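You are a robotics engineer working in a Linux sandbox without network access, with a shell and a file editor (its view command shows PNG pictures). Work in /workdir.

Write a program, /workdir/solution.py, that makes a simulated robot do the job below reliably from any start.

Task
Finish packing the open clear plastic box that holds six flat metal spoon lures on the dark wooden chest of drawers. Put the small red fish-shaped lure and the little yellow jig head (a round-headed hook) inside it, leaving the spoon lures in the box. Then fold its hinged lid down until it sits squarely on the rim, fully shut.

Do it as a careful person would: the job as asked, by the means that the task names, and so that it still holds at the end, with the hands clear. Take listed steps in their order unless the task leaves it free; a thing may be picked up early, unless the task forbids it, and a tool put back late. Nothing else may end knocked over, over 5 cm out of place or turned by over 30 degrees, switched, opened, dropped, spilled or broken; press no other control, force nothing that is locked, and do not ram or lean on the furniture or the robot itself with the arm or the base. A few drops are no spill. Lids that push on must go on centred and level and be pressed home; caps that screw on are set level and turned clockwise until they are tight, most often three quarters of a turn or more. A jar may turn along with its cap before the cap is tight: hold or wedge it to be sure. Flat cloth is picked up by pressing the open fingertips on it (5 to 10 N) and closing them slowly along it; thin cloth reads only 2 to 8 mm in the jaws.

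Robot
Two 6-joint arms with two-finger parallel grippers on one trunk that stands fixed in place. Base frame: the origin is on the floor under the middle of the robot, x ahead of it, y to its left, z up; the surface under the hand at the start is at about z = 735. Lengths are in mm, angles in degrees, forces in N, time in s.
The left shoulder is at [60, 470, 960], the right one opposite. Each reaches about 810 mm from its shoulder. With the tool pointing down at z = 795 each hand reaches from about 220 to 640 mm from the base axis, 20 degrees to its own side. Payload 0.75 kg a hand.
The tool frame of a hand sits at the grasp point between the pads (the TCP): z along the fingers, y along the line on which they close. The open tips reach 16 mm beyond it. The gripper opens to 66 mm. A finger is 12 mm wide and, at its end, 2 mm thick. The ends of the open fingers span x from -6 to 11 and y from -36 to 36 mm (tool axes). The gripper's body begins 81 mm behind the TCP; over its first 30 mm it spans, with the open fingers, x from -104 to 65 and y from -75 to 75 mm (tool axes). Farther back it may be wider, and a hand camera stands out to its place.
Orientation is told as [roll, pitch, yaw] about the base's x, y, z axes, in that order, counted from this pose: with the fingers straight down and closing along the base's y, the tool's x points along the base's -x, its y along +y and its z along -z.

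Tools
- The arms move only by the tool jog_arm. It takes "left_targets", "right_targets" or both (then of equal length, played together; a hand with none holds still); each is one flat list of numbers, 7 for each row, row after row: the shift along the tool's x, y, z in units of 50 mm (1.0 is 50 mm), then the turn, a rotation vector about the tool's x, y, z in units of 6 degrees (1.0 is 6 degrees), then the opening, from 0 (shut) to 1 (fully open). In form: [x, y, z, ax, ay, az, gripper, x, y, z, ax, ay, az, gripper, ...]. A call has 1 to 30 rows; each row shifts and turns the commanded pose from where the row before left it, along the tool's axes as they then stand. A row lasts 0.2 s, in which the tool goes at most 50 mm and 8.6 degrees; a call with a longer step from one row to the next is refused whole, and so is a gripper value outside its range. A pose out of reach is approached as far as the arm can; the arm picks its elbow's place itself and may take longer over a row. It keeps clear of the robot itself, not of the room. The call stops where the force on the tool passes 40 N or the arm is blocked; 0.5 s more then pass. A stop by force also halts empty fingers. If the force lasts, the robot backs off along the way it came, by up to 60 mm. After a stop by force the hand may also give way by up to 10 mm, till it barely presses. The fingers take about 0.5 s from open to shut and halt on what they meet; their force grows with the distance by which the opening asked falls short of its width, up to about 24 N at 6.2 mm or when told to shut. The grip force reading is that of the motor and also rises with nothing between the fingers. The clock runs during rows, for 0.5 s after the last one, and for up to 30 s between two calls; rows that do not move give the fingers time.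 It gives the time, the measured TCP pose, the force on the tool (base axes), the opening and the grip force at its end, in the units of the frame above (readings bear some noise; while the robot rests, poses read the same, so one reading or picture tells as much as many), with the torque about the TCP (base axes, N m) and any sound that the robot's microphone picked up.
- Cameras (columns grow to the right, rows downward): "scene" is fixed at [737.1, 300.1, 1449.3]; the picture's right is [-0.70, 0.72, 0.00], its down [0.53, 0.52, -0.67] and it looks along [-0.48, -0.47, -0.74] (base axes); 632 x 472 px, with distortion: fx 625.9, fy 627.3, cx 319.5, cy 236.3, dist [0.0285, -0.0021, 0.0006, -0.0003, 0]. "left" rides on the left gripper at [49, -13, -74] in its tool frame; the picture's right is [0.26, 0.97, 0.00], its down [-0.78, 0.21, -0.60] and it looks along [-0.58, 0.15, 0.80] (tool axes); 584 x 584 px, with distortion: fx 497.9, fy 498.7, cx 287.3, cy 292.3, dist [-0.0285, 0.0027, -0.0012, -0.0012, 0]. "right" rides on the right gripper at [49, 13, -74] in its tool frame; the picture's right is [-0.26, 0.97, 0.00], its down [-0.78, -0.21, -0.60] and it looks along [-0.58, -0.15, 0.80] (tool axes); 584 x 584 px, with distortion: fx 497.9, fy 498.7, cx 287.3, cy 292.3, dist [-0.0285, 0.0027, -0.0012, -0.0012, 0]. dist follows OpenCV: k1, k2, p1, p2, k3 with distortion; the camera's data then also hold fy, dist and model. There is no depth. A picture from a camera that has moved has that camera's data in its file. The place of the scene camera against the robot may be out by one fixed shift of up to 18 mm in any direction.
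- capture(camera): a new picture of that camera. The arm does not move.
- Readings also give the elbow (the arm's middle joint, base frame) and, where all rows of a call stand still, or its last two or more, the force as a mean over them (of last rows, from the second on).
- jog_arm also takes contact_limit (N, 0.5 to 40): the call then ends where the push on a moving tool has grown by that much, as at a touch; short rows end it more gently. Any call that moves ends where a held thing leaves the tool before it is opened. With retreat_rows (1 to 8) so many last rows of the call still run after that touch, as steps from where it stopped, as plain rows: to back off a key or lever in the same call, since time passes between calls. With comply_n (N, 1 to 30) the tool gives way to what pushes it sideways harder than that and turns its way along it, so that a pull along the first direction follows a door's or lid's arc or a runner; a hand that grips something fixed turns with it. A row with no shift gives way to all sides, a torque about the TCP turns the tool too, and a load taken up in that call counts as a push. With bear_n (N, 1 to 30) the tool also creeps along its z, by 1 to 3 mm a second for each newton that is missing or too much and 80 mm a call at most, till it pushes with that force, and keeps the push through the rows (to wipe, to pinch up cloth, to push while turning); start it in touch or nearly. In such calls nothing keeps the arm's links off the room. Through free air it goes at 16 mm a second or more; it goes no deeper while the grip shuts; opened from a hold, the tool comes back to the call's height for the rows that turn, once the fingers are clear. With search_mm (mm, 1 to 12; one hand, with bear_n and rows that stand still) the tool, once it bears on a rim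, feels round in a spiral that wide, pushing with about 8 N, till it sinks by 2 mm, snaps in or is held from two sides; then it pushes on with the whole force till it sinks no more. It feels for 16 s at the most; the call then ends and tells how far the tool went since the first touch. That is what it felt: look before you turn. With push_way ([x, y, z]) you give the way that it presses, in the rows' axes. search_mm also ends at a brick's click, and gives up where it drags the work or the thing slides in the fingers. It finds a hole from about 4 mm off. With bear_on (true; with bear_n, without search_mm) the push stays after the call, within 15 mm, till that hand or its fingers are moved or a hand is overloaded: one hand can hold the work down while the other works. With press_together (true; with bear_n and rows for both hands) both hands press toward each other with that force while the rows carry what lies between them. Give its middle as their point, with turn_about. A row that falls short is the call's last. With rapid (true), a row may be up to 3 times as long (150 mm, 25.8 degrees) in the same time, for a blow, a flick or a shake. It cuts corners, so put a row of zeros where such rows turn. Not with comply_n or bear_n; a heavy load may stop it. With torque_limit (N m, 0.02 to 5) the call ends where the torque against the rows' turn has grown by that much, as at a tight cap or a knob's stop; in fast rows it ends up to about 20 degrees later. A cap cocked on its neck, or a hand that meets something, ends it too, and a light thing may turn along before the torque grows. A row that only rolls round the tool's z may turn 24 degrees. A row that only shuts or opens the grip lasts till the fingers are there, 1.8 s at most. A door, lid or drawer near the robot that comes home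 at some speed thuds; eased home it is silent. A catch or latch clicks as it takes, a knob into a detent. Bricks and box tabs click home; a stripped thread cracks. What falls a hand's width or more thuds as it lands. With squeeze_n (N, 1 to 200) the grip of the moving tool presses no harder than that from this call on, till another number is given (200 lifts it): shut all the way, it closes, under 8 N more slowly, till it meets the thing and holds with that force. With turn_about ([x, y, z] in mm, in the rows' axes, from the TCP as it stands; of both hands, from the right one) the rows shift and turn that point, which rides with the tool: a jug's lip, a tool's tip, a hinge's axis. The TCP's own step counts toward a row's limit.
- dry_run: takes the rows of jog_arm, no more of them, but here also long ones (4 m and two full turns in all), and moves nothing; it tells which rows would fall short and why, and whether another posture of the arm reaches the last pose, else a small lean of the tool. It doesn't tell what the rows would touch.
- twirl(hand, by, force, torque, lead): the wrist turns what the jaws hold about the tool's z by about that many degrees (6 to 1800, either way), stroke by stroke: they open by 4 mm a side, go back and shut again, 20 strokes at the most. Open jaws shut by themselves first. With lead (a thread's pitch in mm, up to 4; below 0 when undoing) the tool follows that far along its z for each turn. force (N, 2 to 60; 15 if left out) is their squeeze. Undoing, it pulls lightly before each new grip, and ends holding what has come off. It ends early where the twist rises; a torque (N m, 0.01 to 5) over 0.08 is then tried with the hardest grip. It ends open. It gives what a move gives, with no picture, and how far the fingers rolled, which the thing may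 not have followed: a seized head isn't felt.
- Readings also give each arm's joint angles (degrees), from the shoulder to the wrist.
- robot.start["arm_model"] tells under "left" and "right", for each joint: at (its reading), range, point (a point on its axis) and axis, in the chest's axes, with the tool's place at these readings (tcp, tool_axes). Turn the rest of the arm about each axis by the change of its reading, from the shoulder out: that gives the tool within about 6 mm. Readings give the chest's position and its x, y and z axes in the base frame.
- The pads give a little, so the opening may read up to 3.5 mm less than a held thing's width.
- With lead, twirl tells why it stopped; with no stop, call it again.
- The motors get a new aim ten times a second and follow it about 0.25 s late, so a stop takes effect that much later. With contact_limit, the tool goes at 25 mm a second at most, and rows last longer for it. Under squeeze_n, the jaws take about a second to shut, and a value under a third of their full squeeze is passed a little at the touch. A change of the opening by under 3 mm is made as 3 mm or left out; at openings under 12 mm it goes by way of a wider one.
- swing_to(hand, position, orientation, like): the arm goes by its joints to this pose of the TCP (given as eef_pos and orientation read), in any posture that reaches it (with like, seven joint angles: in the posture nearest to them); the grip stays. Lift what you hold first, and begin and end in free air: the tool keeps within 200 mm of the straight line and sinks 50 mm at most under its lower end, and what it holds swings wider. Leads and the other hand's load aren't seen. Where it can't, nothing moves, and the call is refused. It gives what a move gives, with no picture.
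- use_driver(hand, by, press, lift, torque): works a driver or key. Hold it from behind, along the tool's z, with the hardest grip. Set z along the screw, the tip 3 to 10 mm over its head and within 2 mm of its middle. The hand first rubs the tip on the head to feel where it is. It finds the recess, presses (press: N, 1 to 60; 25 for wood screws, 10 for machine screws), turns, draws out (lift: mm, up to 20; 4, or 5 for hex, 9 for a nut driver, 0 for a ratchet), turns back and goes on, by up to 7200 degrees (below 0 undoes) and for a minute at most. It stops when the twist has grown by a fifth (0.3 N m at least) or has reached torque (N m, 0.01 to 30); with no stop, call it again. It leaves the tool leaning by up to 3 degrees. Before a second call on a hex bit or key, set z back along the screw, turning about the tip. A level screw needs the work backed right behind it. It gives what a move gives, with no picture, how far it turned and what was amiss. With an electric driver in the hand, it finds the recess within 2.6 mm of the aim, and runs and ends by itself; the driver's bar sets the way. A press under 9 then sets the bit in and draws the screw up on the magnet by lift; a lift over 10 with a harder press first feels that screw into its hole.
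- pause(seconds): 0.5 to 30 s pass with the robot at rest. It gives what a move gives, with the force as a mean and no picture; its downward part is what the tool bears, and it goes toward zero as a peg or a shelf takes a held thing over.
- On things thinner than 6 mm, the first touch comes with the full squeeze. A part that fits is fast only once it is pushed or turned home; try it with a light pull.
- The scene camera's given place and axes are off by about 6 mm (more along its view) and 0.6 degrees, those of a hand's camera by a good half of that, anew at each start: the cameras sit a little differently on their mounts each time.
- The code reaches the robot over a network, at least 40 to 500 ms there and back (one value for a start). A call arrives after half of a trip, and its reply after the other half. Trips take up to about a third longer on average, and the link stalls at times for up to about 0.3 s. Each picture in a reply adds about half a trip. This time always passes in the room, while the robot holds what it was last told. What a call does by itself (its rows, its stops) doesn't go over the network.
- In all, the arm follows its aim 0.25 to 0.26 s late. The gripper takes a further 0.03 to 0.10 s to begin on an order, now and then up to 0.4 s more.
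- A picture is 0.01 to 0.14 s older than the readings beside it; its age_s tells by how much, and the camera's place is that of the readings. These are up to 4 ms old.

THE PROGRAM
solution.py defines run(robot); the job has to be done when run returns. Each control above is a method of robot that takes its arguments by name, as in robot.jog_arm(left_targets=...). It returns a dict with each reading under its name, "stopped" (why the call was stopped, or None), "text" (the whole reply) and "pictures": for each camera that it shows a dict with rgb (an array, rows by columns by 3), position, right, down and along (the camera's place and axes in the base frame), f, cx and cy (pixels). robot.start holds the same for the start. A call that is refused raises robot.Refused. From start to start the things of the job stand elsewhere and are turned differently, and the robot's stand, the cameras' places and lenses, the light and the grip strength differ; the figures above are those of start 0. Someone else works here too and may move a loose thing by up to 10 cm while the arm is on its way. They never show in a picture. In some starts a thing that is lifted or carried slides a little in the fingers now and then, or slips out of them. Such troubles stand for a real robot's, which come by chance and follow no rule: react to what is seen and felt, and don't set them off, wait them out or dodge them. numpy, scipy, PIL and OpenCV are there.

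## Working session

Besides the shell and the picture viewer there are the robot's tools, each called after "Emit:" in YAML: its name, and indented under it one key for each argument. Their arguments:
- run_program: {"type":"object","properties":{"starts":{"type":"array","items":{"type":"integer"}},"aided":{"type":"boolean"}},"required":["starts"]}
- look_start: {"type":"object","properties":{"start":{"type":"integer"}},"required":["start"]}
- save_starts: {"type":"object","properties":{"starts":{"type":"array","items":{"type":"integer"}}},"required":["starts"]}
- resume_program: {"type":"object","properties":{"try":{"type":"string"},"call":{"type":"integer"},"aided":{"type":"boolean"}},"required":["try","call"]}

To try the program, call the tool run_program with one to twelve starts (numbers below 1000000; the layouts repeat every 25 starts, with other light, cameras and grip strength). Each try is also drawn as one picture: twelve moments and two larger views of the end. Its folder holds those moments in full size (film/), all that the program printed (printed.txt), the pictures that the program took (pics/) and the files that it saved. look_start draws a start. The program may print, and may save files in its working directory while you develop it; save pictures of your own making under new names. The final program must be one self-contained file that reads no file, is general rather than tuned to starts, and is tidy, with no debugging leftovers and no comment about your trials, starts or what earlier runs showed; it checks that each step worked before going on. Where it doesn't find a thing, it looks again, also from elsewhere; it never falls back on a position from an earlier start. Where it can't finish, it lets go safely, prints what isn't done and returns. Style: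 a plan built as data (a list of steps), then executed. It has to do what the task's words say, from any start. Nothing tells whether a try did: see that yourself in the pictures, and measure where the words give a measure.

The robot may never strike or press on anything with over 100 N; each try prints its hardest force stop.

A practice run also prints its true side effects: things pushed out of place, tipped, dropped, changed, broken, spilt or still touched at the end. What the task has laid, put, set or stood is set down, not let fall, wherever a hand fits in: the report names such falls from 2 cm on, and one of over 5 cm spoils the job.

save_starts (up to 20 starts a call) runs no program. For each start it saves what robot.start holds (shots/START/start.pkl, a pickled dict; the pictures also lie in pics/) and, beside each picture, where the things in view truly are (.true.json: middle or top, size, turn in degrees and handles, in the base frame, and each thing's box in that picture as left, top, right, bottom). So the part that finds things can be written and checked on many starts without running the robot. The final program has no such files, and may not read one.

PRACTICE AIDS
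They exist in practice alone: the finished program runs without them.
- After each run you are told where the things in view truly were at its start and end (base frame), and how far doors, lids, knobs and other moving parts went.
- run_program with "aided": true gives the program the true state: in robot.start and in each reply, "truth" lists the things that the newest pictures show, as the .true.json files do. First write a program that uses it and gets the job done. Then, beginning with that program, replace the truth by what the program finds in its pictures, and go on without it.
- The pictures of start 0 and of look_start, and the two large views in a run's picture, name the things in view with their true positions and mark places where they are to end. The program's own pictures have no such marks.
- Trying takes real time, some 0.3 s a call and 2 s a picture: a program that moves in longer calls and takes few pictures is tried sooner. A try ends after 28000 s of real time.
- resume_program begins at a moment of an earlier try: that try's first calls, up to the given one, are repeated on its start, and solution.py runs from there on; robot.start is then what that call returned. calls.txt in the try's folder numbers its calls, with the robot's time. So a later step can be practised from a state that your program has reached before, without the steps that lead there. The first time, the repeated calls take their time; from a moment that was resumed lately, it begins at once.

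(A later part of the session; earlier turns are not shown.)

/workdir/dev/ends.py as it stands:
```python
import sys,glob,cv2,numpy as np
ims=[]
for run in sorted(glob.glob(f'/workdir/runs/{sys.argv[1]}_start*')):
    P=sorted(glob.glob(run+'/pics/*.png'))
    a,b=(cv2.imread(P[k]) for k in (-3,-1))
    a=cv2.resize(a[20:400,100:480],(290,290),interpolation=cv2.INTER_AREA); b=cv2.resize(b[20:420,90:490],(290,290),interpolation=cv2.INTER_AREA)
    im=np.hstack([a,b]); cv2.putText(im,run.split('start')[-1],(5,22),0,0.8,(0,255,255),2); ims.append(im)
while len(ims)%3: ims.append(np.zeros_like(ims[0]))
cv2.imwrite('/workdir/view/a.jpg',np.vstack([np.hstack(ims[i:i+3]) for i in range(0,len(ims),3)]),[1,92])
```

View /workdir/view/a.jpg

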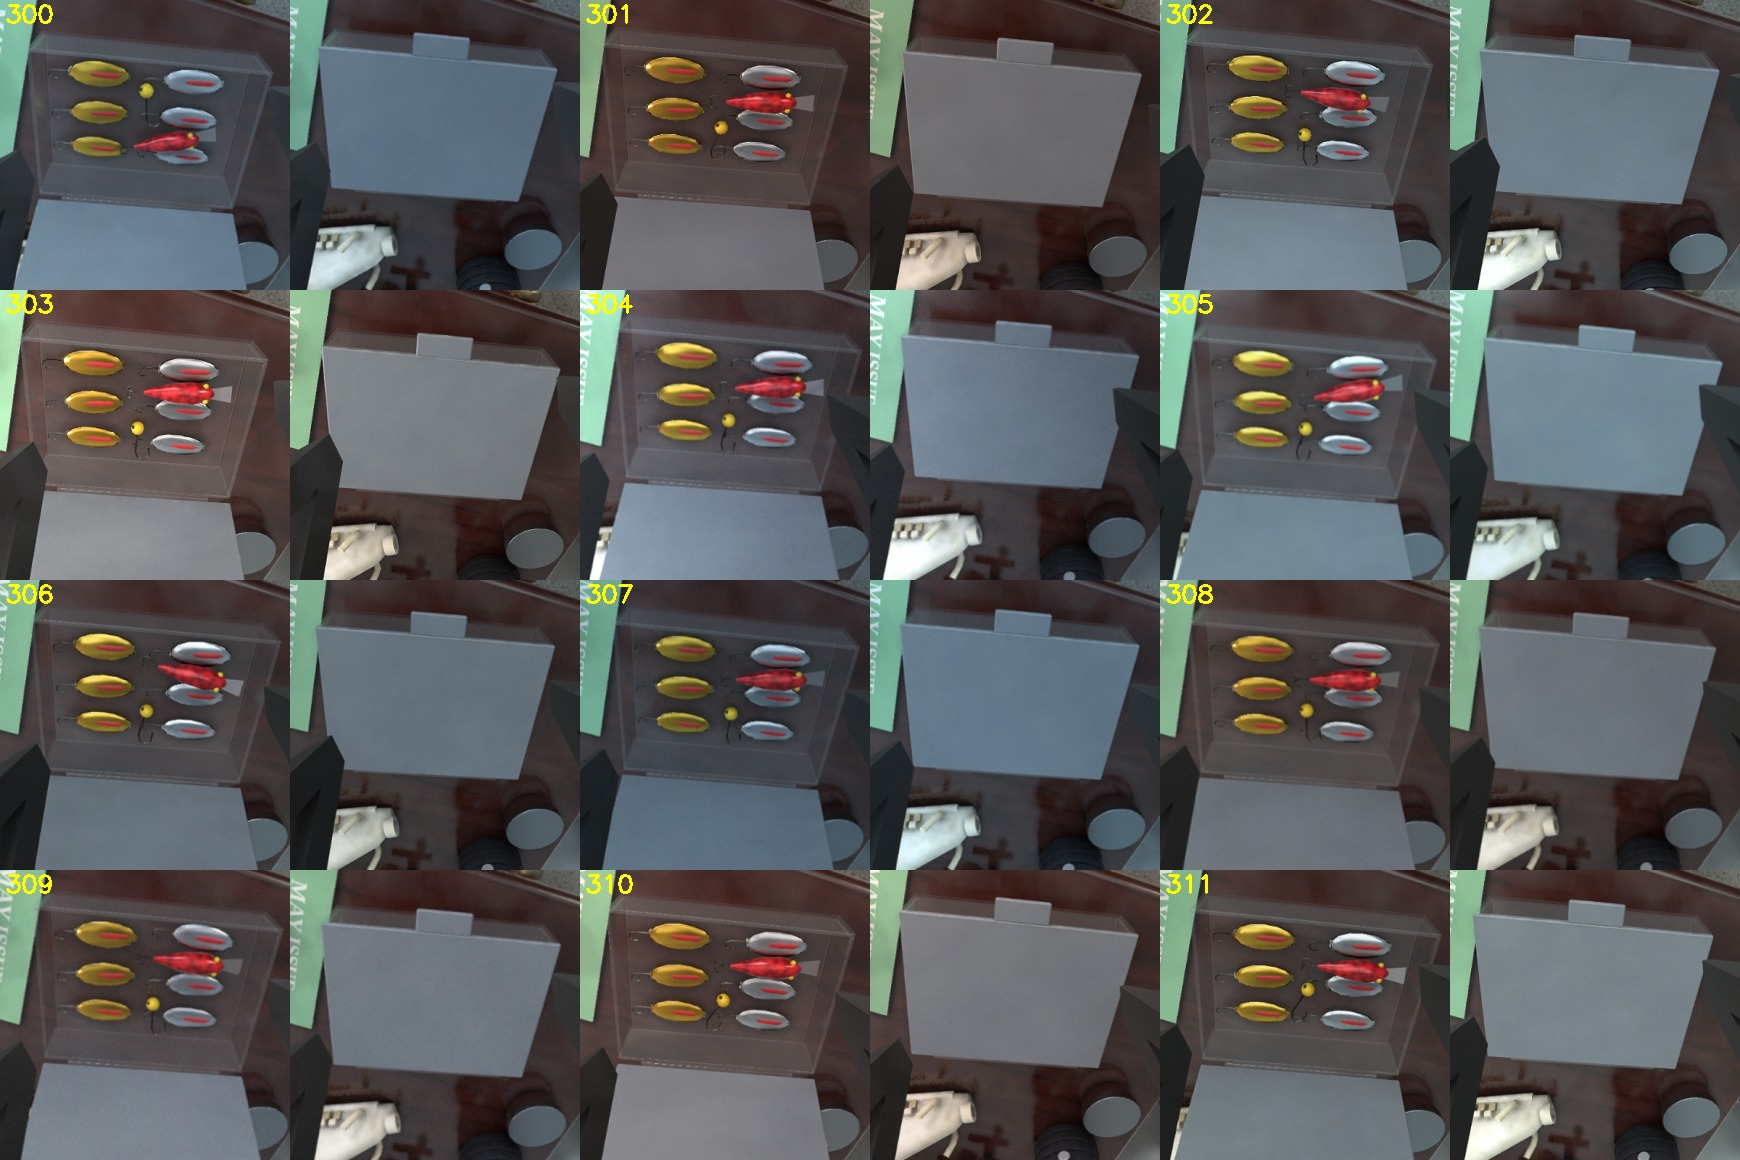

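```bash
cd /workdir; ls runs/023_start307/pics/*.png | xargs -n1 basename | tr '\n' ' '; sed -n 44,82p runs/023_start307/calls.txt | tr '\n' ';' | cut -c1-1200; cat > dev/pp.py <<'EOF'
import sys,glob,cv2,numpy as np
P=sorted(glob.glob(f'/workdir/runs/{sys.argv[1]}/pics/*.png')); a,b=int(sys.argv[2]),int(sys.argv[3]); sz=int(sys.argv[4]) if len(sys.argv)>4 else 350
ims=[]
for p in P:
    n=p.split('/')[-1]
    if a<=int(n[:3])<=b:
        im=cv2.resize(cv2.imread(p),(sz,sz),interpolation=cv2.INTER_AREA); cv2.putText(im,n[:-4],(5,22),0,0.7,(0,255,255),2); ims.append(im)
k=1750//sz
while len(ims)%k: ims.append(np.zeros_like(ims[0]))
cv2.imwrite('/workdir/view/a.jpg',np.vstack([np.hstack(ims[i:i+k]) for i in range(0,len(ims),k)]),[1,90])
EOF
python dev/pp.py 023_start307 52 101
```

```text
000_left.png 000_right.png 000_scene.png 005_left.png 007_left.png 014_right.png 016_right.png 019_scene.png 021_right.png 025_left.png 026_scene.png 028_left.png 031_left.png 034_left.png 039_left.png 046_left.png 058_right.png 060_scene.png 062_right.png 065_right.png 069_right.png 071_right.png 074_right.png 076_right.png 085_right.png 088_right.png 090_right.png 093_right.png 101_right.png 112_right.png 117_right.png 124_right.png 44 83.3 s jog_arm;45 85.0 s jog_arm;46 88.0 s jog_arm;47 88.3 s capture;48 89.0 s capture;49 92.4 s jog_arm;50 92.7 s capture;51 103.9 s jog_arm;52 104.1 s capture;53 105.5 s jog_arm;54 111.9 s jog_arm;55 112.2 s capture;56 114.2 s jog_arm;57 114.4 s capture;58 122.3 s jog_arm;59 122.6 s capture;60 124.5 s jog_arm;61 124.8 s capture;62 126.9 s jog_arm;63 128.7 s jog_arm;64 130.7 s jog_arm;65 132.7 s jog_arm;66 133.7 s swing_to;67 138.5 s jog_arm;68 138.7 s capture;69 146.5 s jog_arm;70 146.8 s capture;71 148.8 s jog_arm;72 149.0 s capture;73 151.0 s jog_arm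;74 152.8 s jog_arm;75 153.1 s capture;76 155.0 s jog_arm;77 157.0 s jog_arm;78 159.0 s jog_arm;79 166.7 s jog_arm;80 167.7 s jog_arm;81 167.9 s capture;82 169.7 s jog_arm;
```

View /workdir/view/a.jpg

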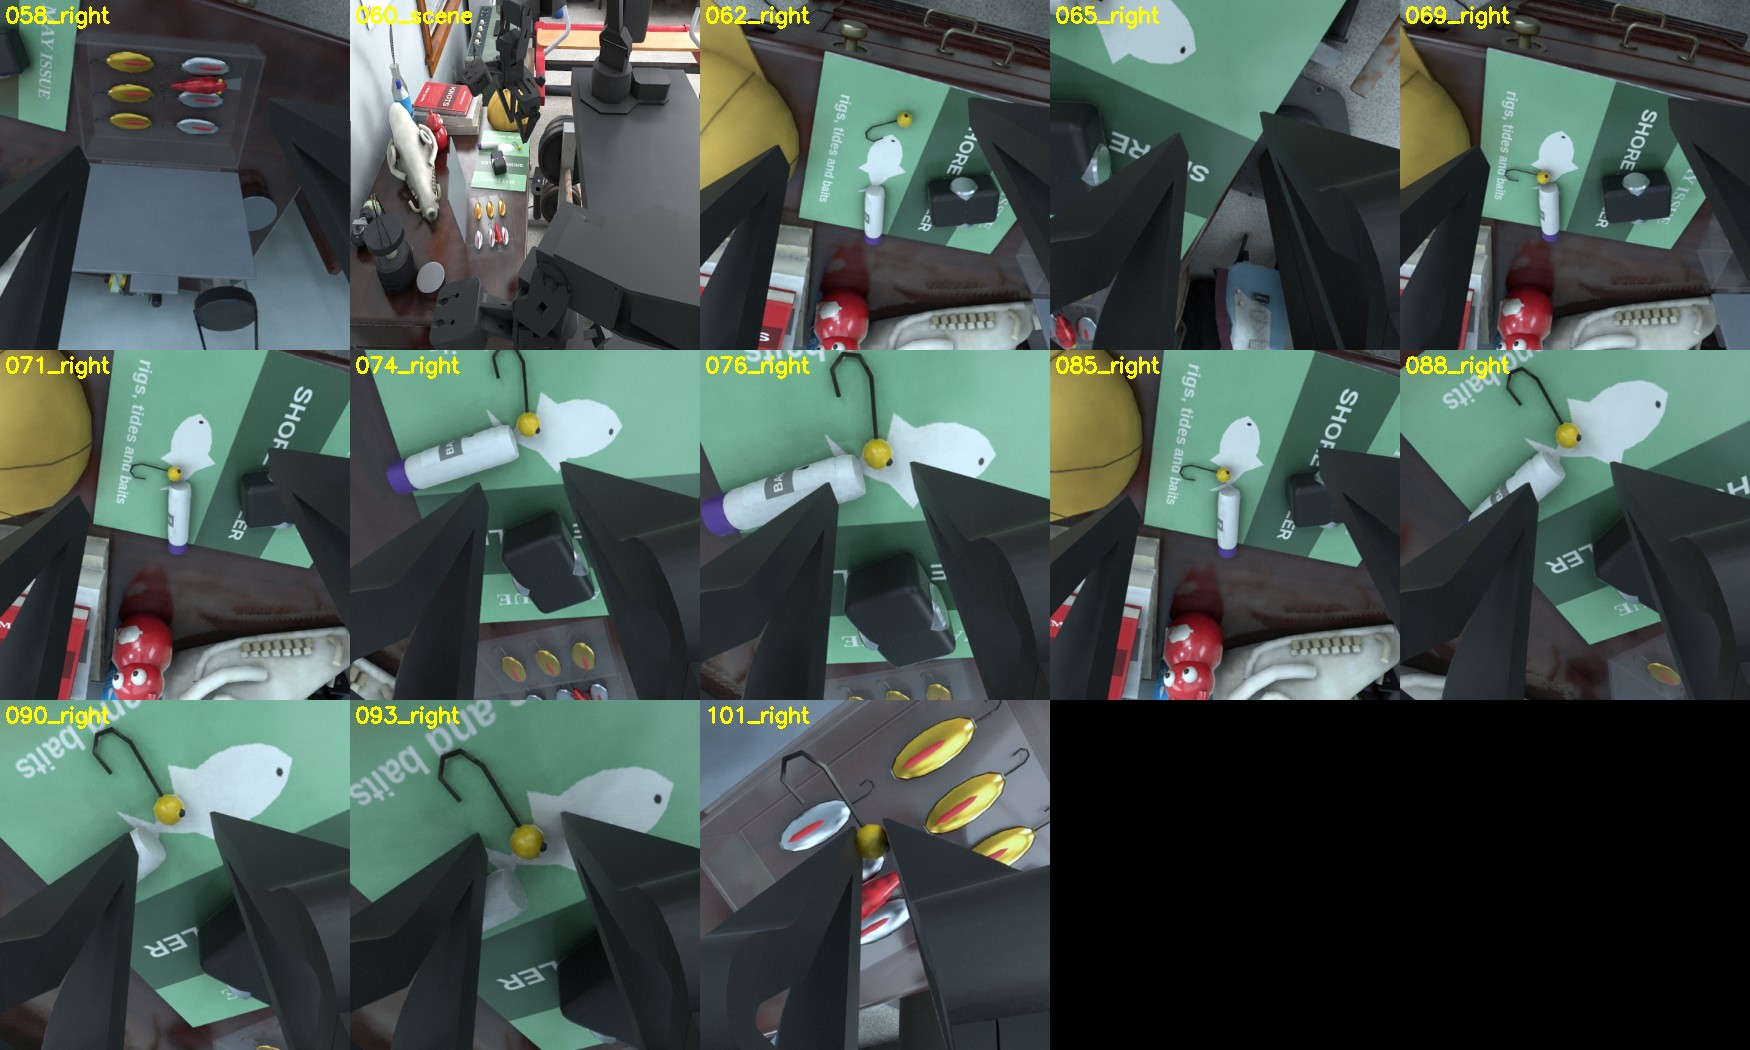

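Emit:
run_program:
  starts: [312,313,314,315,316,317,318,319,320,321,322,323]
  aided: false

```text
start 312: the program ran to its end; ended at 187 s after 87 calls; force stops 0; side effects: none; picture: runs/024_start312/film.png
truly, at the start (base frame, mm): red crankbait middle [373.0, 105.0, 744.0], turned -116.0 degrees; clear lure box top [435.0, -90.0, 738.0], turned -80.0 degrees; yellow jig head middle [350.0, -345.0, 744.0], turned -127.0 degrees; clear lure box lid middle [511.0, -77.0, 853.0], turned to 100.0 degrees (shut 0.0, open 110.0); line counter middle [430.0, -270.0, 754.0], turned 20.0 degrees; silver spoon lure middle [393.0, -57.0, 741.0], turned -79.0 degrees; fishing magazine middle [420.0, -305.0, 737.0], turned -3.0 degrees; gold spoon lure middle [408.0, -136.0, 741.0], turned -80.0 degrees; silver spoon lure middle [428.0, -50.0, 741.0], turned -81.0 degrees; lip balm middle [473.0, -344.0, 747.0], turned -114.0 degrees; gold spoon lure middle [442.0, -129.0, 741.0], turned -77.0 degrees; clear lure box middle [435.0, -90.0, 760.0], turned -80.0 degrees; silver spoon lure middle [463.0, -44.0, 741.0], turned -83.0 degrees; gold spoon lure middle [476.0, -123.0, 741.0], turned -81.0 degrees; split shot tin lid middle [560.0, 65.0, 761.0], turned 0.0 degrees; yellow cap middle [401.0, -512.0, 774.0], turned -62.0 degrees
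truly, at the end (base frame, mm): red crankbait middle [407.0, -44.0, 747.0], turned 91.0 degrees; clear lure box top [435.0, -90.0, 738.0], turned -80.0 degrees; clear lure box lid middle [433.0, -90.0, 787.0], turned to -0.0 degrees (shut 0.0, open 110.0); line counter middle [431.0, -271.0, 754.0], turned 20.0 degrees; fishing magazine middle [421.0, -307.0, 737.0], turned -3.0 degrees; yellow cap middle [401.0, -512.0, 774.0], turned -62.0 degrees; lip balm middle [475.0, -345.0, 747.0], turned -114.0 degrees; clear lure box middle [435.0, -90.0, 760.0], turned -80.0 degrees; gold spoon lure middle [476.0, -123.0, 741.0], turned -81.0 degrees; silver spoon lure middle [390.0, -58.0, 741.0], turned -76.0 degrees; silver spoon lure middle [429.0, -51.0, 741.0], turned -82.0 degrees; red owl figurine middle [650.0, -350.0, 782.0], turned -55.0 degrees; knots book middle [643.0, -480.0, 797.0], turned 84.0 degrees; pond life book middle [639.0, -480.0, 776.0], turned 88.0 degrees; silver spoon lure middle [463.0, -44.0, 741.0], turned -83.0 degrees
truly, parts that move: clear lure box lid turns from 0 (shut) to 110 (open) degrees: 100 at the start, -0 to 100 on the way, -0 at the end; camping lantern power button slides from 0 (shut) to 3 (open) mm: -0 at the start, -0 to -0 on the way, -0 at the end; top chest drawer slides from 0 (shut) to 285 (open) mm: 0 at the start, 0 to 0 on the way, 0 at the end; black spinning reel crank turns from 0 (shut) to 360 (open) degrees: 0.5 at the start, 0.5 to 0.5 on the way, 0.5 at the end
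Trying to put the jig head into the box: the jig head is out of sight.
Done: both lures are in the box and its lid is shut.

start 313: the program ran to its end; ended at 179 s after 85 calls; force stops 0; side effects: none; picture: runs/024_start313/film.png
truly, at the start (base frame, mm): red crankbait middle [409.0, 104.0, 744.0], turned 105.0 degrees; clear lure box top [435.0, -90.0, 738.0], turned -80.0 degrees; yellow jig head middle [356.0, -320.0, 744.0], turned 85.0 degrees; clear lure box lid middle [511.0, -77.0, 853.0], turned to 100.0 degrees (shut 0.0, open 110.0); silver spoon lure middle [393.0, -57.0, 741.0], turned -79.0 degrees; silver spoon lure middle [428.0, -50.0, 741.0], turned -81.0 degrees; clear lure box middle [435.0, -90.0, 760.0], turned -80.0 degrees; line counter middle [430.0, -270.0, 754.0], turned 20.0 degrees; silver spoon lure middle [463.0, -44.0, 741.0], turned -83.0 degrees; gold spoon lure middle [408.0, -136.0, 741.0], turned -80.0 degrees; fishing magazine middle [420.0, -305.0, 737.0], turned -3.0 degrees; gold spoon lure middle [442.0, -129.0, 741.0], turned -77.0 degrees; split shot tin lid middle [560.0, 65.0, 761.0], turned 0.0 degrees; lip balm middle [473.0, -344.0, 747.0], turned -114.0 degrees; gold spoon lure middle [476.0, -123.0, 741.0], turned -81.0 degrees; split shot tin middle [560.0, 65.0, 750.0], turned 0.0 degrees
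truly, at the end (base frame, mm): red crankbait middle [414.0, -65.0, 747.0], turned -80.0 degrees; clear lure box top [435.0, -90.0, 738.0], turned -80.0 degrees; clear lure box lid middle [433.0, -90.0, 787.0], turned to -0.0 degrees (shut 0.0, open 110.0); line counter middle [433.0, -269.0, 754.0], turned 20.0 degrees; fishing magazine middle [424.0, -304.0, 737.0], turned -3.0 degrees; yellow cap middle [401.0, -512.0, 774.0], turned -62.0 degrees; lip balm middle [477.0, -343.0, 747.0], turned -114.0 degrees; gold spoon lure middle [408.0, -136.0, 741.0], turned -80.0 degrees; gold spoon lure middle [442.0, -129.0, 741.0], turned -77.0 degrees; clear lure box middle [435.0, -90.0, 760.0], turned -80.0 degrees; gold spoon lure middle [476.0, -123.0, 741.0], turned -81.0 degrees; silver spoon lure middle [393.0, -57.0, 741.0], turned -79.0 degrees; silver spoon lure middle [428.0, -50.0, 741.0], turned -82.0 degrees; red owl figurine middle [650.0, -350.0, 782.0], turned -55.0 degrees; knots book middle [643.0, -480.0, 797.0], turned 84.0 degrees; pond life book middle [639.0, -480.0, 776.0], turned 88.0 degrees
truly, parts that move: clear lure box lid turns from 0 (shut) to 110 (open) degrees: 100 at the start, -0 to 100 on the way, -0 at the end; camping lantern power button slides from 0 (shut) to 3 (open) mm: -0 at the start, -0 to -0 on the way, -0 at the end; top chest drawer slides from 0 (shut) to 285 (open) mm: 0 at the start, 0 to 0 on the way, 0 at the end; black spinning reel crank turns from 0 (shut) to 360 (open) degrees: 0.5 at the start, 0.5 to 0.5 on the way, 0.5 at the end
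Done: both lures are in the box and its lid is shut.

start 314: the program ran to its end; ended at 156 s after 84 calls; force stops 0; side effects: none; picture: runs/024_start314/film.png
truly, at the start (base frame, mm): red crankbait middle [390.0, 35.0, 744.0], turned -68.0 degrees; clear lure box top [435.0, -140.0, 738.0], turned -80.0 degrees; yellow jig head middle [359.0, -285.0, 744.0], turned -10.0 degrees; clear lure box lid middle [511.0, -127.0, 853.0], turned to 100.0 degrees (shut 0.0, open 110.0); silver spoon lure middle [393.0, -107.0, 741.0], turned -79.0 degrees; silver spoon lure middle [428.0, -100.0, 741.0], turned -81.0 degrees; split shot tin lid middle [560.0, 15.0, 761.0], turned 0.0 degrees; silver spoon lure middle [463.0, -94.0, 741.0], turned -83.0 degrees; clear lure box middle [435.0, -140.0, 760.0], turned -80.0 degrees; split shot tin middle [560.0, 15.0, 750.0], turned 0.0 degrees; camping lantern power button middle [611.0, -27.0, 791.0], slid to -0.0 (shut 0.0, open 3.0); gold spoon lure middle [408.0, -186.0, 741.0], turned -80.0 degrees; gold spoon lure middle [442.0, -179.0, 741.0], turned -77.0 degrees; camping lantern middle [650.0, -5.0, 836.0], turned -60.0 degrees; gold spoon lure middle [476.0, -173.0, 741.0], turned -81.0 degrees; line counter middle [430.0, -320.0, 754.0], turned 20.0 degrees
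truly, at the end (base frame, mm): red crankbait middle [416.0, -116.0, 747.0], turned -66.0 degrees; clear lure box top [435.0, -140.0, 738.0], turned -80.0 degrees; yellow jig head middle [391.0, -176.0, 744.0], turned 79.0 degrees; clear lure box lid middle [433.0, -140.0, 787.0], turned to -0.0 degrees (shut 0.0, open 110.0); line counter middle [430.0, -320.0, 754.0], turned 20.0 degrees; fishing magazine middle [420.0, -356.0, 737.0], turned -3.0 degrees; lip balm middle [474.0, -394.0, 747.0], turned -114.0 degrees; yellow cap middle [401.0, -562.0, 774.0], turned -62.0 degrees; gold spoon lure middle [408.0, -185.0, 741.0], turned -79.0 degrees; gold spoon lure middle [442.0, -178.0, 741.0], turned -75.0 degrees; clear lure box middle [435.0, -140.0, 760.0], turned -80.0 degrees; gold spoon lure middle [476.0, -173.0, 741.0], turned -81.0 degrees; silver spoon lure middle [393.0, -107.0, 741.0], turned -79.0 degrees; silver spoon lure middle [430.0, -100.0, 741.0], turned -82.0 degrees; silver spoon lure middle [463.0, -94.0, 741.0], turned -83.0 degrees; red owl figurine middle [650.0, -400.0, 782.0], turned -55.0 degrees
truly, parts that move: clear lure box lid turns from 0 (shut) to 110 (open) degrees: 100 at the start, -0 to 100 on the way, -0 at the end; camping lantern power button slides from 0 (shut) to 3 (open) mm: -0 at the start, -0 to -0 on the way, -0 at the end; top chest drawer slides from 0 (shut) to 285 (open) mm: 0 at the start, 0 to 0 on the way, 0 at the end; black spinning reel crank turns from 0 (shut) to 360 (open) degrees: 0.5 at the start, 0.5 to 0.5 on the way, 0.5 at the end
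Trying to put the jig head into the box: the right arm stopped: stopped in row 9 (right hand): the held thing left the tool; the commanded pose is now the measured one.
Done: both lures are in the box and its lid is shut.

start 315: the program ran to its end; ended at 148 s after 84 calls; force stops 0; side effects: none; picture: runs/024_start315/film.png
truly, at the start (base frame, mm): red crankbait middle [454.0, 88.0, 744.0], turned -149.0 degrees; clear lure box top [485.0, -90.0, 738.0], turned -80.0 degrees; yellow jig head middle [411.0, -231.0, 744.0], turned -115.0 degrees; clear lure box lid middle [561.0, -77.0, 853.0], turned to 100.0 degrees (shut 0.0, open 110.0); line counter middle [480.0, -270.0, 754.0], turned 20.0 degrees; fishing magazine middle [470.0, -305.0, 737.0], turned -3.0 degrees; gold spoon lure middle [458.0, -136.0, 741.0], turned -80.0 degrees; silver spoon lure middle [443.0, -57.0, 741.0], turned -79.0 degrees; lip balm middle [523.0, -344.0, 747.0], turned -114.0 degrees; gold spoon lure middle [492.0, -129.0, 741.0], turned -77.0 degrees; clear lure box middle [485.0, -90.0, 760.0], turned -80.0 degrees; silver spoon lure middle [478.0, -50.0, 741.0], turned -81.0 degrees; gold spoon lure middle [526.0, -123.0, 741.0], turned -81.0 degrees; silver spoon lure middle [513.0, -44.0, 741.0], turned -83.0 degrees; yellow cap middle [451.0, -512.0, 774.0], turned -62.0 degrees; split shot tin lid middle [610.0, 65.0, 761.0], turned 0.0 degrees
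truly, at the end (base frame, mm): red crankbait middle [466.0, -65.0, 749.0], turned -64.0 degrees; clear lure box top [485.0, -90.0, 738.0], turned -80.0 degrees; clear lure box lid middle [483.0, -90.0, 787.0], turned to -0.0 degrees (shut 0.0, open 110.0); line counter middle [480.0, -270.0, 754.0], turned 20.0 degrees; fishing magazine middle [470.0, -305.0, 737.0], turned -3.0 degrees; yellow cap middle [451.0, -512.0, 774.0], turned -62.0 degrees; lip balm middle [523.0, -344.0, 747.0], turned -114.0 degrees; gold spoon lure middle [458.0, -135.0, 741.0], turned -80.0 degrees; gold spoon lure middle [492.0, -129.0, 741.0], turned -77.0 degrees; clear lure box middle [485.0, -90.0, 760.0], turned -80.0 degrees; gold spoon lure middle [526.0, -123.0, 741.0], turned -82.0 degrees; silver spoon lure middle [478.0, -50.0, 741.0], turned -82.0 degrees
truly, parts that move: clear lure box lid turns from 0 (shut) to 110 (open) degrees: 100 at the start, -0 to 100 on the way, -0 at the end; camping lantern power button slides from 0 (shut) to 3 (open) mm: -0 at the start, -0 to -0 on the way, -0 at the end; top chest drawer slides from 0 (shut) to 285 (open) mm: 0 at the start, 0 to 0 on the way, 0 at the end; black spinning reel crank turns from 0 (shut) to 360 (open) degrees: 0.5 at the start, 0.5 to 0.5 on the way, 0.5 at the end
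Done: both lures are in the box and its lid is shut.

start 316: the program ran to its end; ended at 149 s after 81 calls; force stops 0; side effects: none; picture: runs/024_start316/film.png
truly, at the start (base frame, mm): red crankbait middle [386.0, 112.0, 744.0], turned 15.0 degrees; clear lure box top [435.0, -90.0, 738.0], turned -80.0 degrees; yellow jig head middle [369.0, -284.0, 744.0], turned -112.0 degrees; clear lure box lid middle [511.0, -77.0, 853.0], turned to 100.0 degrees (shut 0.0, open 110.0); silver spoon lure middle [393.0, -57.0, 741.0], turned -79.0 degrees; silver spoon lure middle [428.0, -50.0, 741.0], turned -81.0 degrees; clear lure box middle [435.0, -90.0, 760.0], turned -80.0 degrees; silver spoon lure middle [463.0, -44.0, 741.0], turned -83.0 degrees; gold spoon lure middle [408.0, -136.0, 741.0], turned -80.0 degrees; split shot tin lid middle [560.0, 65.0, 761.0], turned 0.0 degrees; gold spoon lure middle [442.0, -129.0, 741.0], turned -77.0 degrees; gold spoon lure middle [476.0, -123.0, 741.0], turned -81.0 degrees; split shot tin middle [560.0, 65.0, 750.0], turned 0.0 degrees; camping lantern power button middle [611.0, 23.0, 791.0], slid to -0.0 (shut 0.0, open 3.0); line counter middle [430.0, -270.0, 754.0], turned 20.0 degrees; camping lantern middle [650.0, 45.0, 836.0], turned -60.0 degrees
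truly, at the end (base frame, mm): red crankbait middle [406.0, -45.0, 747.0], turned 97.0 degrees; clear lure box top [435.0, -90.0, 738.0], turned -80.0 degrees; clear lure box lid middle [433.0, -90.0, 787.0], turned to -0.0 degrees (shut 0.0, open 110.0); line counter middle [430.0, -270.0, 754.0], turned 20.0 degrees; fishing magazine middle [420.0, -305.0, 737.0], turned -3.0 degrees; yellow cap middle [401.0, -512.0, 774.0], turned -62.0 degrees; lip balm middle [473.0, -344.0, 747.0], turned -114.0 degrees; gold spoon lure middle [408.0, -136.0, 741.0], turned -80.0 degrees; gold spoon lure middle [442.0, -129.0, 741.0], turned -77.0 degrees; clear lure box middle [435.0, -90.0, 760.0], turned -80.0 degrees; silver spoon lure middle [390.0, -58.0, 741.0], turned -78.0 degrees; red owl figurine middle [650.0, -350.0, 782.0], turned -55.0 degrees; knots book middle [643.0, -480.0, 797.0], turned 84.0 degrees; silver spoon lure middle [430.0, -50.0, 741.0], turned -82.0 degrees; pond life book middle [639.0, -480.0, 776.0], turned 88.0 degrees; silver spoon lure middle [463.0, -44.0, 741.0], turned -83.0 degrees
truly, parts that move: clear lure box lid turns from 0 (shut) to 110 (open) degrees: 100 at the start, -0 to 100 on the way, -0 at the end; camping lantern power button slides from 0 (shut) to 3 (open) mm: -0 at the start, -0 to -0 on the way, -0 at the end; top chest drawer slides from 0 (shut) to 285 (open) mm: 0 at the start, 0 to 0 on the way, 0 at the end; black spinning reel crank turns from 0 (shut) to 360 (open) degrees: 0.5 at the start, 0.5 to 0.5 on the way, 0.5 at the end
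Done: both lures are in the box and its lid is shut.

start 317: the program ran to its end; ended at 174 s after 87 calls; force stops 0; side effects: none; picture: runs/024_start317/film.png
truly, at the start (base frame, mm): red crankbait middle [377.0, 83.0, 744.0], turned -54.0 degrees; clear lure box top [435.0, -90.0, 738.0], turned -80.0 degrees; yellow jig head middle [362.0, -238.0, 744.0], turned -172.0 degrees; clear lure box lid middle [511.0, -77.0, 853.0], turned to 100.0 degrees (shut 0.0, open 110.0); silver spoon lure middle [393.0, -57.0, 741.0], turned -79.0 degrees; silver spoon lure middle [428.0, -50.0, 741.0], turned -81.0 degrees; clear lure box middle [435.0, -90.0, 760.0], turned -80.0 degrees; silver spoon lure middle [463.0, -44.0, 741.0], turned -83.0 degrees; line counter middle [430.0, -270.0, 754.0], turned 20.0 degrees; split shot tin lid middle [560.0, 65.0, 761.0], turned 0.0 degrees; gold spoon lure middle [408.0, -136.0, 741.0], turned -80.0 degrees; gold spoon lure middle [442.0, -129.0, 741.0], turned -77.0 degrees; fishing magazine middle [420.0, -305.0, 737.0], turned -3.0 degrees; split shot tin middle [560.0, 65.0, 750.0], turned 0.0 degrees; camping lantern power button middle [611.0, 23.0, 791.0], slid to -0.0 (shut 0.0, open 3.0); gold spoon lure middle [476.0, -123.0, 741.0], turned -81.0 degrees
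truly, at the end (base frame, mm): red crankbait middle [410.0, -60.0, 747.0], turned -68.0 degrees; clear lure box lid middle [433.0, -90.0, 787.0], turned to -0.0 degrees (shut 0.0, open 110.0); line counter middle [430.0, -270.0, 754.0], turned 20.0 degrees; yellow cap middle [401.0, -512.0, 774.0], turned -62.0 degrees; fishing magazine middle [420.0, -304.0, 737.0], turned -3.0 degrees; lip balm middle [473.0, -344.0, 747.0], turned -115.0 degrees; gold spoon lure middle [408.0, -136.0, 741.0], turned -80.0 degrees; clear lure box middle [435.0, -90.0, 760.0], turned -80.0 degrees; silver spoon lure middle [388.0, -58.0, 741.0], turned -77.0 degrees; knots book middle [643.0, -480.0, 797.0], turned 84.0 degrees; red owl figurine middle [650.0, -350.0, 782.0], turned -55.0 degrees; silver spoon lure middle [432.0, -50.0, 741.0], turned -82.0 degrees; pond life book middle [639.0, -480.0, 776.0], turned 88.0 degrees; wild game book middle [635.0, -480.0, 749.0], turned 92.0 degrees; silver spoon lure middle [463.0, -44.0, 741.0], turned -83.0 degrees
truly, parts that move: clear lure box lid turns from 0 (shut) to 110 (open) degrees: 100 at the start, -0 to 100 on the way, -0 at the end; camping lantern power button slides from 0 (shut) to 3 (open) mm: -0 at the start, -0 to -0 on the way, -0 at the end; top chest drawer slides from 0 (shut) to 285 (open) mm: 0 at the start, 0 to 0 on the way, 0 at the end; black spinning reel crank turns from 0 (shut) to 360 (open) degrees: 0.5 at the start, 0.5 to 0.5 on the way, 0.5 at the end
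Trying to put the red lure into the box: the red lure is out of sight.
Done: both lures are in the box and its lid is shut.

start 318: the program ran to its end; ended at 171 s after 83 calls; force stops 0; side effects: none; picture: runs/024_start318/film.png
truly, at the start (base frame, mm): red crankbait middle [454.0, 68.0, 744.0], turned -21.0 degrees; clear lure box top [435.0, -90.0, 738.0], turned -80.0 degrees; yellow jig head middle [360.0, -232.0, 744.0], turned 10.0 degrees; clear lure box lid middle [511.0, -77.0, 853.0], turned to 100.0 degrees (shut 0.0, open 110.0); silver spoon lure middle [393.0, -57.0, 741.0], turned -79.0 degrees; silver spoon lure middle [428.0, -50.0, 741.0], turned -81.0 degrees; clear lure box middle [435.0, -90.0, 760.0], turned -80.0 degrees; silver spoon lure middle [463.0, -44.0, 741.0], turned -83.0 degrees; split shot tin lid middle [560.0, 65.0, 761.0], turned 0.0 degrees; gold spoon lure middle [408.0, -136.0, 741.0], turned -80.0 degrees; gold spoon lure middle [442.0, -129.0, 741.0], turned -77.0 degrees; split shot tin middle [560.0, 65.0, 750.0], turned 0.0 degrees; camping lantern power button middle [611.0, 23.0, 791.0], slid to -0.0 (shut 0.0, open 3.0); gold spoon lure middle [476.0, -123.0, 741.0], turned -81.0 degrees; camping lantern middle [650.0, 45.0, 836.0], turned -60.0 degrees; line counter middle [430.0, -270.0, 754.0], turned 20.0 degrees
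truly, at the end (base frame, mm): red crankbait middle [412.0, -60.0, 747.0], turned -77.0 degrees; clear lure box top [435.0, -91.0, 738.0], turned -80.0 degrees; clear lure box lid middle [433.0, -92.0, 787.0], turned to -0.0 degrees (shut 0.0, open 110.0); line counter middle [430.0, -269.0, 754.0], turned 20.0 degrees; yellow cap middle [401.0, -512.0, 774.0], turned -62.0 degrees; fishing magazine middle [420.0, -303.0, 737.0], turned -3.0 degrees; lip balm middle [473.0, -343.0, 747.0], turned -115.0 degrees; gold spoon lure middle [408.0, -136.0, 741.0], turned -80.0 degrees; gold spoon lure middle [442.0, -130.0, 741.0], turned -77.0 degrees; clear lure box middle [435.0, -91.0, 760.0], turned -80.0 degrees; silver spoon lure middle [393.0, -58.0, 741.0], turned -78.0 degrees; knots book middle [643.0, -480.0, 797.0], turned 84.0 degrees; red owl figurine middle [650.0, -350.0, 782.0], turned -55.0 degrees; silver spoon lure middle [428.0, -51.0, 741.0], turned -81.0 degrees; pond life book middle [639.0, -480.0, 776.0], turned 88.0 degrees; silver spoon lure middle [463.0, -45.0, 741.0], turned -83.0 degrees
truly, parts that move: clear lure box lid turns from 0 (shut) to 110 (open) degrees: 100 at the start, -0 to 100 on the way, -0 at the end; camping lantern power button slides from 0 (shut) to 3 (open) mm: -0 at the start, -0 to -0 on the way, -0 at the end; top chest drawer slides from 0 (shut) to 285 (open) mm: 0 at the start, 0 to 0 on the way, 0 at the end; black spinning reel crank turns from 0 (shut) to 360 (open) degrees: 0.5 at the start, 0.5 to 0.5 on the way, 0.5 at the end
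Done: both lures are in the box and its lid is shut.

start 319: the program ran to its end; ended at 227 s after 97 calls; force stops 0; side effects: none; picture: runs/024_start319/film.png
truly, at the start (base frame, mm): red crankbait middle [467.0, 52.0, 744.0], turned 131.0 degrees; clear lure box top [435.0, -90.0, 738.0], turned -80.0 degrees; yellow jig head middle [362.0, -324.0, 744.0], turned 16.0 degrees; clear lure box lid middle [511.0, -77.0, 853.0], turned to 100.0 degrees (shut 0.0, open 110.0); silver spoon lure middle [393.0, -57.0, 741.0], turned -79.0 degrees; line counter middle [430.0, -270.0, 754.0], turned 20.0 degrees; lip balm middle [473.0, -344.0, 747.0], turned -114.0 degrees; silver spoon lure middle [428.0, -50.0, 741.0], turned -81.0 degrees; yellow cap middle [401.0, -512.0, 774.0], turned -62.0 degrees; fishing magazine middle [420.0, -305.0, 737.0], turned -3.0 degrees; clear lure box middle [435.0, -90.0, 760.0], turned -80.0 degrees; silver spoon lure middle [463.0, -44.0, 741.0], turned -83.0 degrees; gold spoon lure middle [408.0, -136.0, 741.0], turned -80.0 degrees; gold spoon lure middle [442.0, -129.0, 741.0], turned -77.0 degrees; split shot tin lid middle [560.0, 65.0, 761.0], turned 0.0 degrees; gold spoon lure middle [476.0, -123.0, 741.0], turned -81.0 degrees
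truly, at the end (base frame, mm): red crankbait middle [411.0, -45.0, 749.0], turned 89.0 degrees; clear lure box top [435.0, -90.0, 738.0], turned -80.0 degrees; clear lure box lid middle [433.0, -90.0, 787.0], turned to -0.0 degrees (shut 0.0, open 110.0); line counter middle [431.0, -270.0, 754.0], turned 21.0 degrees; fishing magazine middle [421.0, -305.0, 737.0], turned -2.0 degrees; yellow cap middle [401.0, -512.0, 774.0], turned -62.0 degrees; lip balm middle [475.0, -344.0, 747.0], turned -113.0 degrees; gold spoon lure middle [408.0, -136.0, 741.0], turned -80.0 degrees; clear lure box middle [435.0, -90.0, 760.0], turned -80.0 degrees; silver spoon lure middle [394.0, -57.0, 741.0], turned -79.0 degrees; red owl figurine middle [650.0, -350.0, 782.0], turned -55.0 degrees; silver spoon lure middle [428.0, -50.0, 741.0], turned -81.0 degrees; knots book middle [643.0, -480.0, 797.0], turned 84.0 degrees; pond life book middle [639.0, -480.0, 776.0], turned 88.0 degrees; silver spoon lure middle [463.0, -44.0, 741.0], turned -83.0 degrees
truly, parts that move: clear lure box lid turns from 0 (shut) to 110 (open) degrees: 100 at the start, -0 to 100 on the way, -0 at the end; camping lantern power button slides from 0 (shut) to 3 (open) mm: -0 at the start, -0 to -0 on the way, -0 at the end; black spinning reel crank turns from 0 (shut) to 360 (open) degrees: 0.5 at the start, 0.5 to 0.5 on the way, 0.5 at the end; top chest drawer slides from 0 (shut) to 285 (open) mm: 0 at the start, 0 to 0 on the way, 0 at the end
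Trying to put the jig head into the box: the jig head is out of sight.
Done: both lures are in the box and its lid is shut.

start 320: the program ran to its end; ended at 156 s after 81 calls; force stops 0; side effects: none; picture: runs/024_start320/film.png
truly, at the start (base frame, mm): red crankbait middle [402.0, 70.0, 744.0], turned -138.0 degrees; clear lure box top [435.0, -90.0, 738.0], turned -80.0 degrees; yellow jig head middle [363.0, -237.0, 744.0], turned 16.0 degrees; clear lure box lid middle [511.0, -77.0, 853.0], turned to 100.0 degrees (shut 0.0, open 110.0); silver spoon lure middle [393.0, -57.0, 741.0], turned -79.0 degrees; silver spoon lure middle [428.0, -50.0, 741.0], turned -81.0 degrees; clear lure box middle [435.0, -90.0, 760.0], turned -80.0 degrees; silver spoon lure middle [463.0, -44.0, 741.0], turned -83.0 degrees; split shot tin lid middle [560.0, 65.0, 761.0], turned 0.0 degrees; gold spoon lure middle [408.0, -136.0, 741.0], turned -80.0 degrees; gold spoon lure middle [442.0, -129.0, 741.0], turned -77.0 degrees; split shot tin middle [560.0, 65.0, 750.0], turned 0.0 degrees; camping lantern power button middle [611.0, 23.0, 791.0], slid to -0.0 (shut 0.0, open 3.0); gold spoon lure middle [476.0, -123.0, 741.0], turned -81.0 degrees; camping lantern middle [650.0, 45.0, 836.0], turned -60.0 degrees; line counter middle [430.0, -270.0, 754.0], turned 20.0 degrees
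truly, at the end (base frame, mm): red crankbait middle [412.0, -61.0, 747.0], turned -63.0 degrees; clear lure box top [436.0, -90.0, 738.0], turned -80.0 degrees; clear lure box lid middle [434.0, -90.0, 787.0], turned to -0.0 degrees (shut 0.0, open 110.0); line counter middle [430.0, -270.0, 754.0], turned 20.0 degrees; fishing magazine middle [420.0, -306.0, 737.0], turned -3.0 degrees; yellow cap middle [401.0, -512.0, 774.0], turned -62.0 degrees; lip balm middle [474.0, -345.0, 747.0], turned -114.0 degrees; gold spoon lure middle [408.0, -135.0, 741.0], turned -80.0 degrees; clear lure box middle [436.0, -90.0, 760.0], turned -80.0 degrees; silver spoon lure middle [389.0, -58.0, 741.0], turned -78.0 degrees; red owl figurine middle [650.0, -350.0, 782.0], turned -55.0 degrees; silver spoon lure middle [430.0, -50.0, 741.0], turned -82.0 degrees; knots book middle [643.0, -480.0, 797.0], turned 84.0 degrees; pond life book middle [639.0, -480.0, 776.0], turned 88.0 degrees; silver spoon lure middle [464.0, -44.0, 741.0], turned -83.0 degrees
truly, parts that move: clear lure box lid turns from 0 (shut) to 110 (open) degrees: 100 at the start, -0 to 100 on the way, -0 at the end; camping lantern power button slides from 0 (shut) to 3 (open) mm: -0 at the start, -0 to -0 on the way, -0 at the end; top chest drawer slides from 0 (shut) to 285 (open) mm: 0 at the start, 0 to 0 on the way, 0 at the end; black spinning reel crank turns from 0 (shut) to 360 (open) degrees: 0.5 at the start, 0.5 to 0.5 on the way, 0.5 at the end
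Done: both lures are in the box and its lid is shut.

start 321: the program ran to its end; ended at 171 s after 86 calls; force stops 0; side effects: none; picture: runs/024_start321/film.png
truly, at the start (base frame, mm): red crankbait middle [467.0, 49.0, 744.0], turned 106.0 degrees; clear lure box top [435.0, -140.0, 738.0], turned -80.0 degrees; yellow jig head middle [353.0, -345.0, 744.0], turned 81.0 degrees; clear lure box lid middle [511.0, -127.0, 853.0], turned to 100.0 degrees (shut 0.0, open 110.0); silver spoon lure middle [393.0, -107.0, 741.0], turned -79.0 degrees; silver spoon lure middle [428.0, -100.0, 741.0], turned -81.0 degrees; clear lure box middle [435.0, -140.0, 760.0], turned -80.0 degrees; silver spoon lure middle [463.0, -94.0, 741.0], turned -83.0 degrees; gold spoon lure middle [408.0, -186.0, 741.0], turned -80.0 degrees; gold spoon lure middle [442.0, -179.0, 741.0], turned -77.0 degrees; gold spoon lure middle [476.0, -173.0, 741.0], turned -81.0 degrees; split shot tin lid middle [560.0, 15.0, 761.0], turned 0.0 degrees; line counter middle [430.0, -320.0, 754.0], turned 20.0 degrees; split shot tin middle [560.0, 15.0, 750.0], turned 0.0 degrees; camping lantern power button middle [611.0, -27.0, 791.0], slid to -0.0 (shut 0.0, open 3.0); fishing magazine middle [420.0, -355.0, 737.0], turned -3.0 degrees
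truly, at the end (base frame, mm): red crankbait middle [411.0, -97.0, 749.0], turned 107.0 degrees; clear lure box top [435.0, -139.0, 738.0], turned -80.0 degrees; clear lure box lid middle [433.0, -139.0, 787.0], turned to -0.0 degrees (shut 0.0, open 110.0); line counter middle [430.0, -320.0, 754.0], turned 20.0 degrees; fishing magazine middle [420.0, -355.0, 737.0], turned -3.0 degrees; lip balm middle [473.0, -394.0, 747.0], turned -114.0 degrees; gold spoon lure middle [408.0, -185.0, 741.0], turned -80.0 degrees; yellow cap middle [401.0, -562.0, 774.0], turned -62.0 degrees; gold spoon lure middle [442.0, -178.0, 741.0], turned -77.0 degrees; clear lure box middle [435.0, -139.0, 760.0], turned -80.0 degrees; gold spoon lure middle [476.0, -172.0, 741.0], turned -81.0 degrees; silver spoon lure middle [429.0, -100.0, 741.0], turned -81.0 degrees; silver spoon lure middle [463.0, -93.0, 741.0], turned -83.0 degrees; red owl figurine middle [650.0, -400.0, 782.0], turned -55.0 degrees; knots book middle [643.0, -530.0, 797.0], turned 84.0 degrees; boar skull middle [669.0, -247.0, 822.0], turned -62.0 degrees
truly, parts that move: clear lure box lid turns from 0 (shut) to 110 (open) degrees: 100 at the start, -0 to 100 on the way, -0 at the end; camping lantern power button slides from 0 (shut) to 3 (open) mm: -0 at the start, -0 to -0 on the way, -0 at the end; black spinning reel crank turns from 0 (shut) to 360 (open) degrees: 0.5 at the start, 0.5 to 0.5 on the way, 0.5 at the end; top chest drawer slides from 0 (shut) to 285 (open) mm: 0 at the start, 0 to 0 on the way, 0 at the end
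Done: both lures are in the box and its lid is shut.

start 322: the program ran to its end; ended at 156 s after 79 calls; force stops 0; side effects: none; picture: runs/024_start322/film.png
truly, at the start (base frame, mm): red crankbait middle [508.0, 68.0, 744.0], turned -33.0 degrees; clear lure box top [485.0, -90.0, 738.0], turned -80.0 degrees; yellow jig head middle [410.0, -274.0, 744.0], turned -155.0 degrees; clear lure box lid middle [561.0, -77.0, 853.0], turned to 100.0 degrees (shut 0.0, open 110.0); silver spoon lure middle [443.0, -57.0, 741.0], turned -79.0 degrees; silver spoon lure middle [478.0, -50.0, 741.0], turned -81.0 degrees; clear lure box middle [485.0, -90.0, 760.0], turned -80.0 degrees; silver spoon lure middle [513.0, -44.0, 741.0], turned -83.0 degrees; line counter middle [480.0, -270.0, 754.0], turned 20.0 degrees; gold spoon lure middle [458.0, -136.0, 741.0], turned -80.0 degrees; fishing magazine middle [470.0, -305.0, 737.0], turned -3.0 degrees; split shot tin lid middle [610.0, 65.0, 761.0], turned 0.0 degrees; gold spoon lure middle [492.0, -129.0, 741.0], turned -77.0 degrees; split shot tin middle [610.0, 65.0, 750.0], turned 0.0 degrees; gold spoon lure middle [526.0, -123.0, 741.0], turned -81.0 degrees; lip balm middle [523.0, -344.0, 747.0], turned -114.0 degrees
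truly, at the end (base frame, mm): red crankbait middle [464.0, -65.0, 747.0], turned -80.0 degrees; clear lure box top [485.0, -90.0, 738.0], turned -80.0 degrees; clear lure box lid middle [483.0, -90.0, 787.0], turned to -0.0 degrees (shut 0.0, open 110.0); line counter middle [480.0, -270.0, 754.0], turned 20.0 degrees; fishing magazine middle [471.0, -306.0, 737.0], turned -3.0 degrees; yellow cap middle [451.0, -512.0, 774.0], turned -62.0 degrees; lip balm middle [524.0, -344.0, 747.0], turned -114.0 degrees; gold spoon lure middle [458.0, -136.0, 741.0], turned -80.0 degrees; gold spoon lure middle [492.0, -129.0, 741.0], turned -77.0 degrees; clear lure box middle [485.0, -90.0, 760.0], turned -80.0 degrees; gold spoon lure middle [526.0, -123.0, 741.0], turned -81.0 degrees; silver spoon lure middle [443.0, -57.0, 741.0], turned -79.0 degrees; silver spoon lure middle [479.0, -50.0, 741.0], turned -81.0 degrees
truly, parts that move: clear lure box lid turns from 0 (shut) to 110 (open) degrees: 100 at the start, -0 to 100 on the way, -0 at the end; camping lantern power button slides from 0 (shut) to 3 (open) mm: -0 at the start, -0 to -0 on the way, -0 at the end; black spinning reel crank turns from 0 (shut) to 360 (open) degrees: 0.5 at the start, 0.5 to 0.5 on the way, 0.5 at the end; top chest drawer slides from 0 (shut) to 285 (open) mm: 0 at the start, 0 to 0 on the way, 0 at the end
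Done: both lures are in the box and its lid is shut.

start 323: the program ran to its end; ended at 172 s after 87 calls; force stops 0; side effects: none; picture: runs/024_start323/film.png
truly, at the start (base frame, mm): red crankbait middle [408.0, 109.0, 744.0], turned 139.0 degrees; clear lure box top [435.0, -90.0, 738.0], turned -80.0 degrees; yellow jig head middle [360.0, -271.0, 744.0], turned 37.0 degrees; clear lure box lid middle [511.0, -77.0, 853.0], turned to 100.0 degrees (shut 0.0, open 110.0); line counter middle [430.0, -270.0, 754.0], turned 20.0 degrees; lip balm middle [473.0, -344.0, 747.0], turned -114.0 degrees; fishing magazine middle [420.0, -305.0, 737.0], turned -3.0 degrees; silver spoon lure middle [393.0, -57.0, 741.0], turned -79.0 degrees; yellow cap middle [401.0, -512.0, 774.0], turned -62.0 degrees; silver spoon lure middle [428.0, -50.0, 741.0], turned -81.0 degrees; clear lure box middle [435.0, -90.0, 760.0], turned -80.0 degrees; silver spoon lure middle [463.0, -44.0, 741.0], turned -83.0 degrees; gold spoon lure middle [408.0, -136.0, 741.0], turned -80.0 degrees; split shot tin lid middle [560.0, 65.0, 761.0], turned 0.0 degrees; gold spoon lure middle [442.0, -129.0, 741.0], turned -77.0 degrees; red owl figurine middle [650.0, -350.0, 782.0], turned -55.0 degrees
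truly, at the end (base frame, mm): red crankbait middle [409.0, -44.0, 747.0], turned 106.0 degrees; clear lure box top [435.0, -90.0, 738.0], turned -80.0 degrees; clear lure box lid middle [433.0, -90.0, 787.0], turned to -0.0 degrees (shut 0.0, open 110.0); line counter middle [431.0, -271.0, 754.0], turned 20.0 degrees; fishing magazine middle [421.0, -306.0, 737.0], turned -3.0 degrees; yellow cap middle [401.0, -512.0, 774.0], turned -62.0 degrees; lip balm middle [475.0, -345.0, 747.0], turned -114.0 degrees; gold spoon lure middle [408.0, -136.0, 741.0], turned -80.0 degrees; clear lure box middle [435.0, -90.0, 760.0], turned -80.0 degrees; silver spoon lure middle [391.0, -57.0, 741.0], turned -79.0 degrees; red owl figurine middle [650.0, -350.0, 782.0], turned -55.0 degrees; knots book middle [643.0, -480.0, 797.0], turned 84.0 degrees; silver spoon lure middle [431.0, -50.0, 741.0], turned -81.0 degrees; pond life book middle [639.0, -480.0, 776.0], turned 88.0 degrees; silver spoon lure middle [463.0, -44.0, 741.0], turned -83.0 degrees; wild game book middle [635.0, -480.0, 749.0], turned 92.0 degrees
truly, parts that move: clear lure box lid turns from 0 (shut) to 110 (open) degrees: 100 at the start, -0 to 100 on the way, -0 at the end; camping lantern power button slides from 0 (shut) to 3 (open) mm: -0 at the start, -0 to -0 on the way, -0 at the end; black spinning reel crank turns from 0 (shut) to 360 (open) degrees: 0.5 at the start, 0.5 to 0.5 on the way, 0.5 at the end; top chest drawer slides from 0 (shut) to 285 (open) mm: 0 at the start, 0 to 0 on the way, 0 at the end
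Trying to put the red lure into the box: the red lure is not where it was.
Done: both lures are in the box and its lid is shut.
```

```bash
cd /workdir; python dev/ends.py 024
```

```text
(no output)
```

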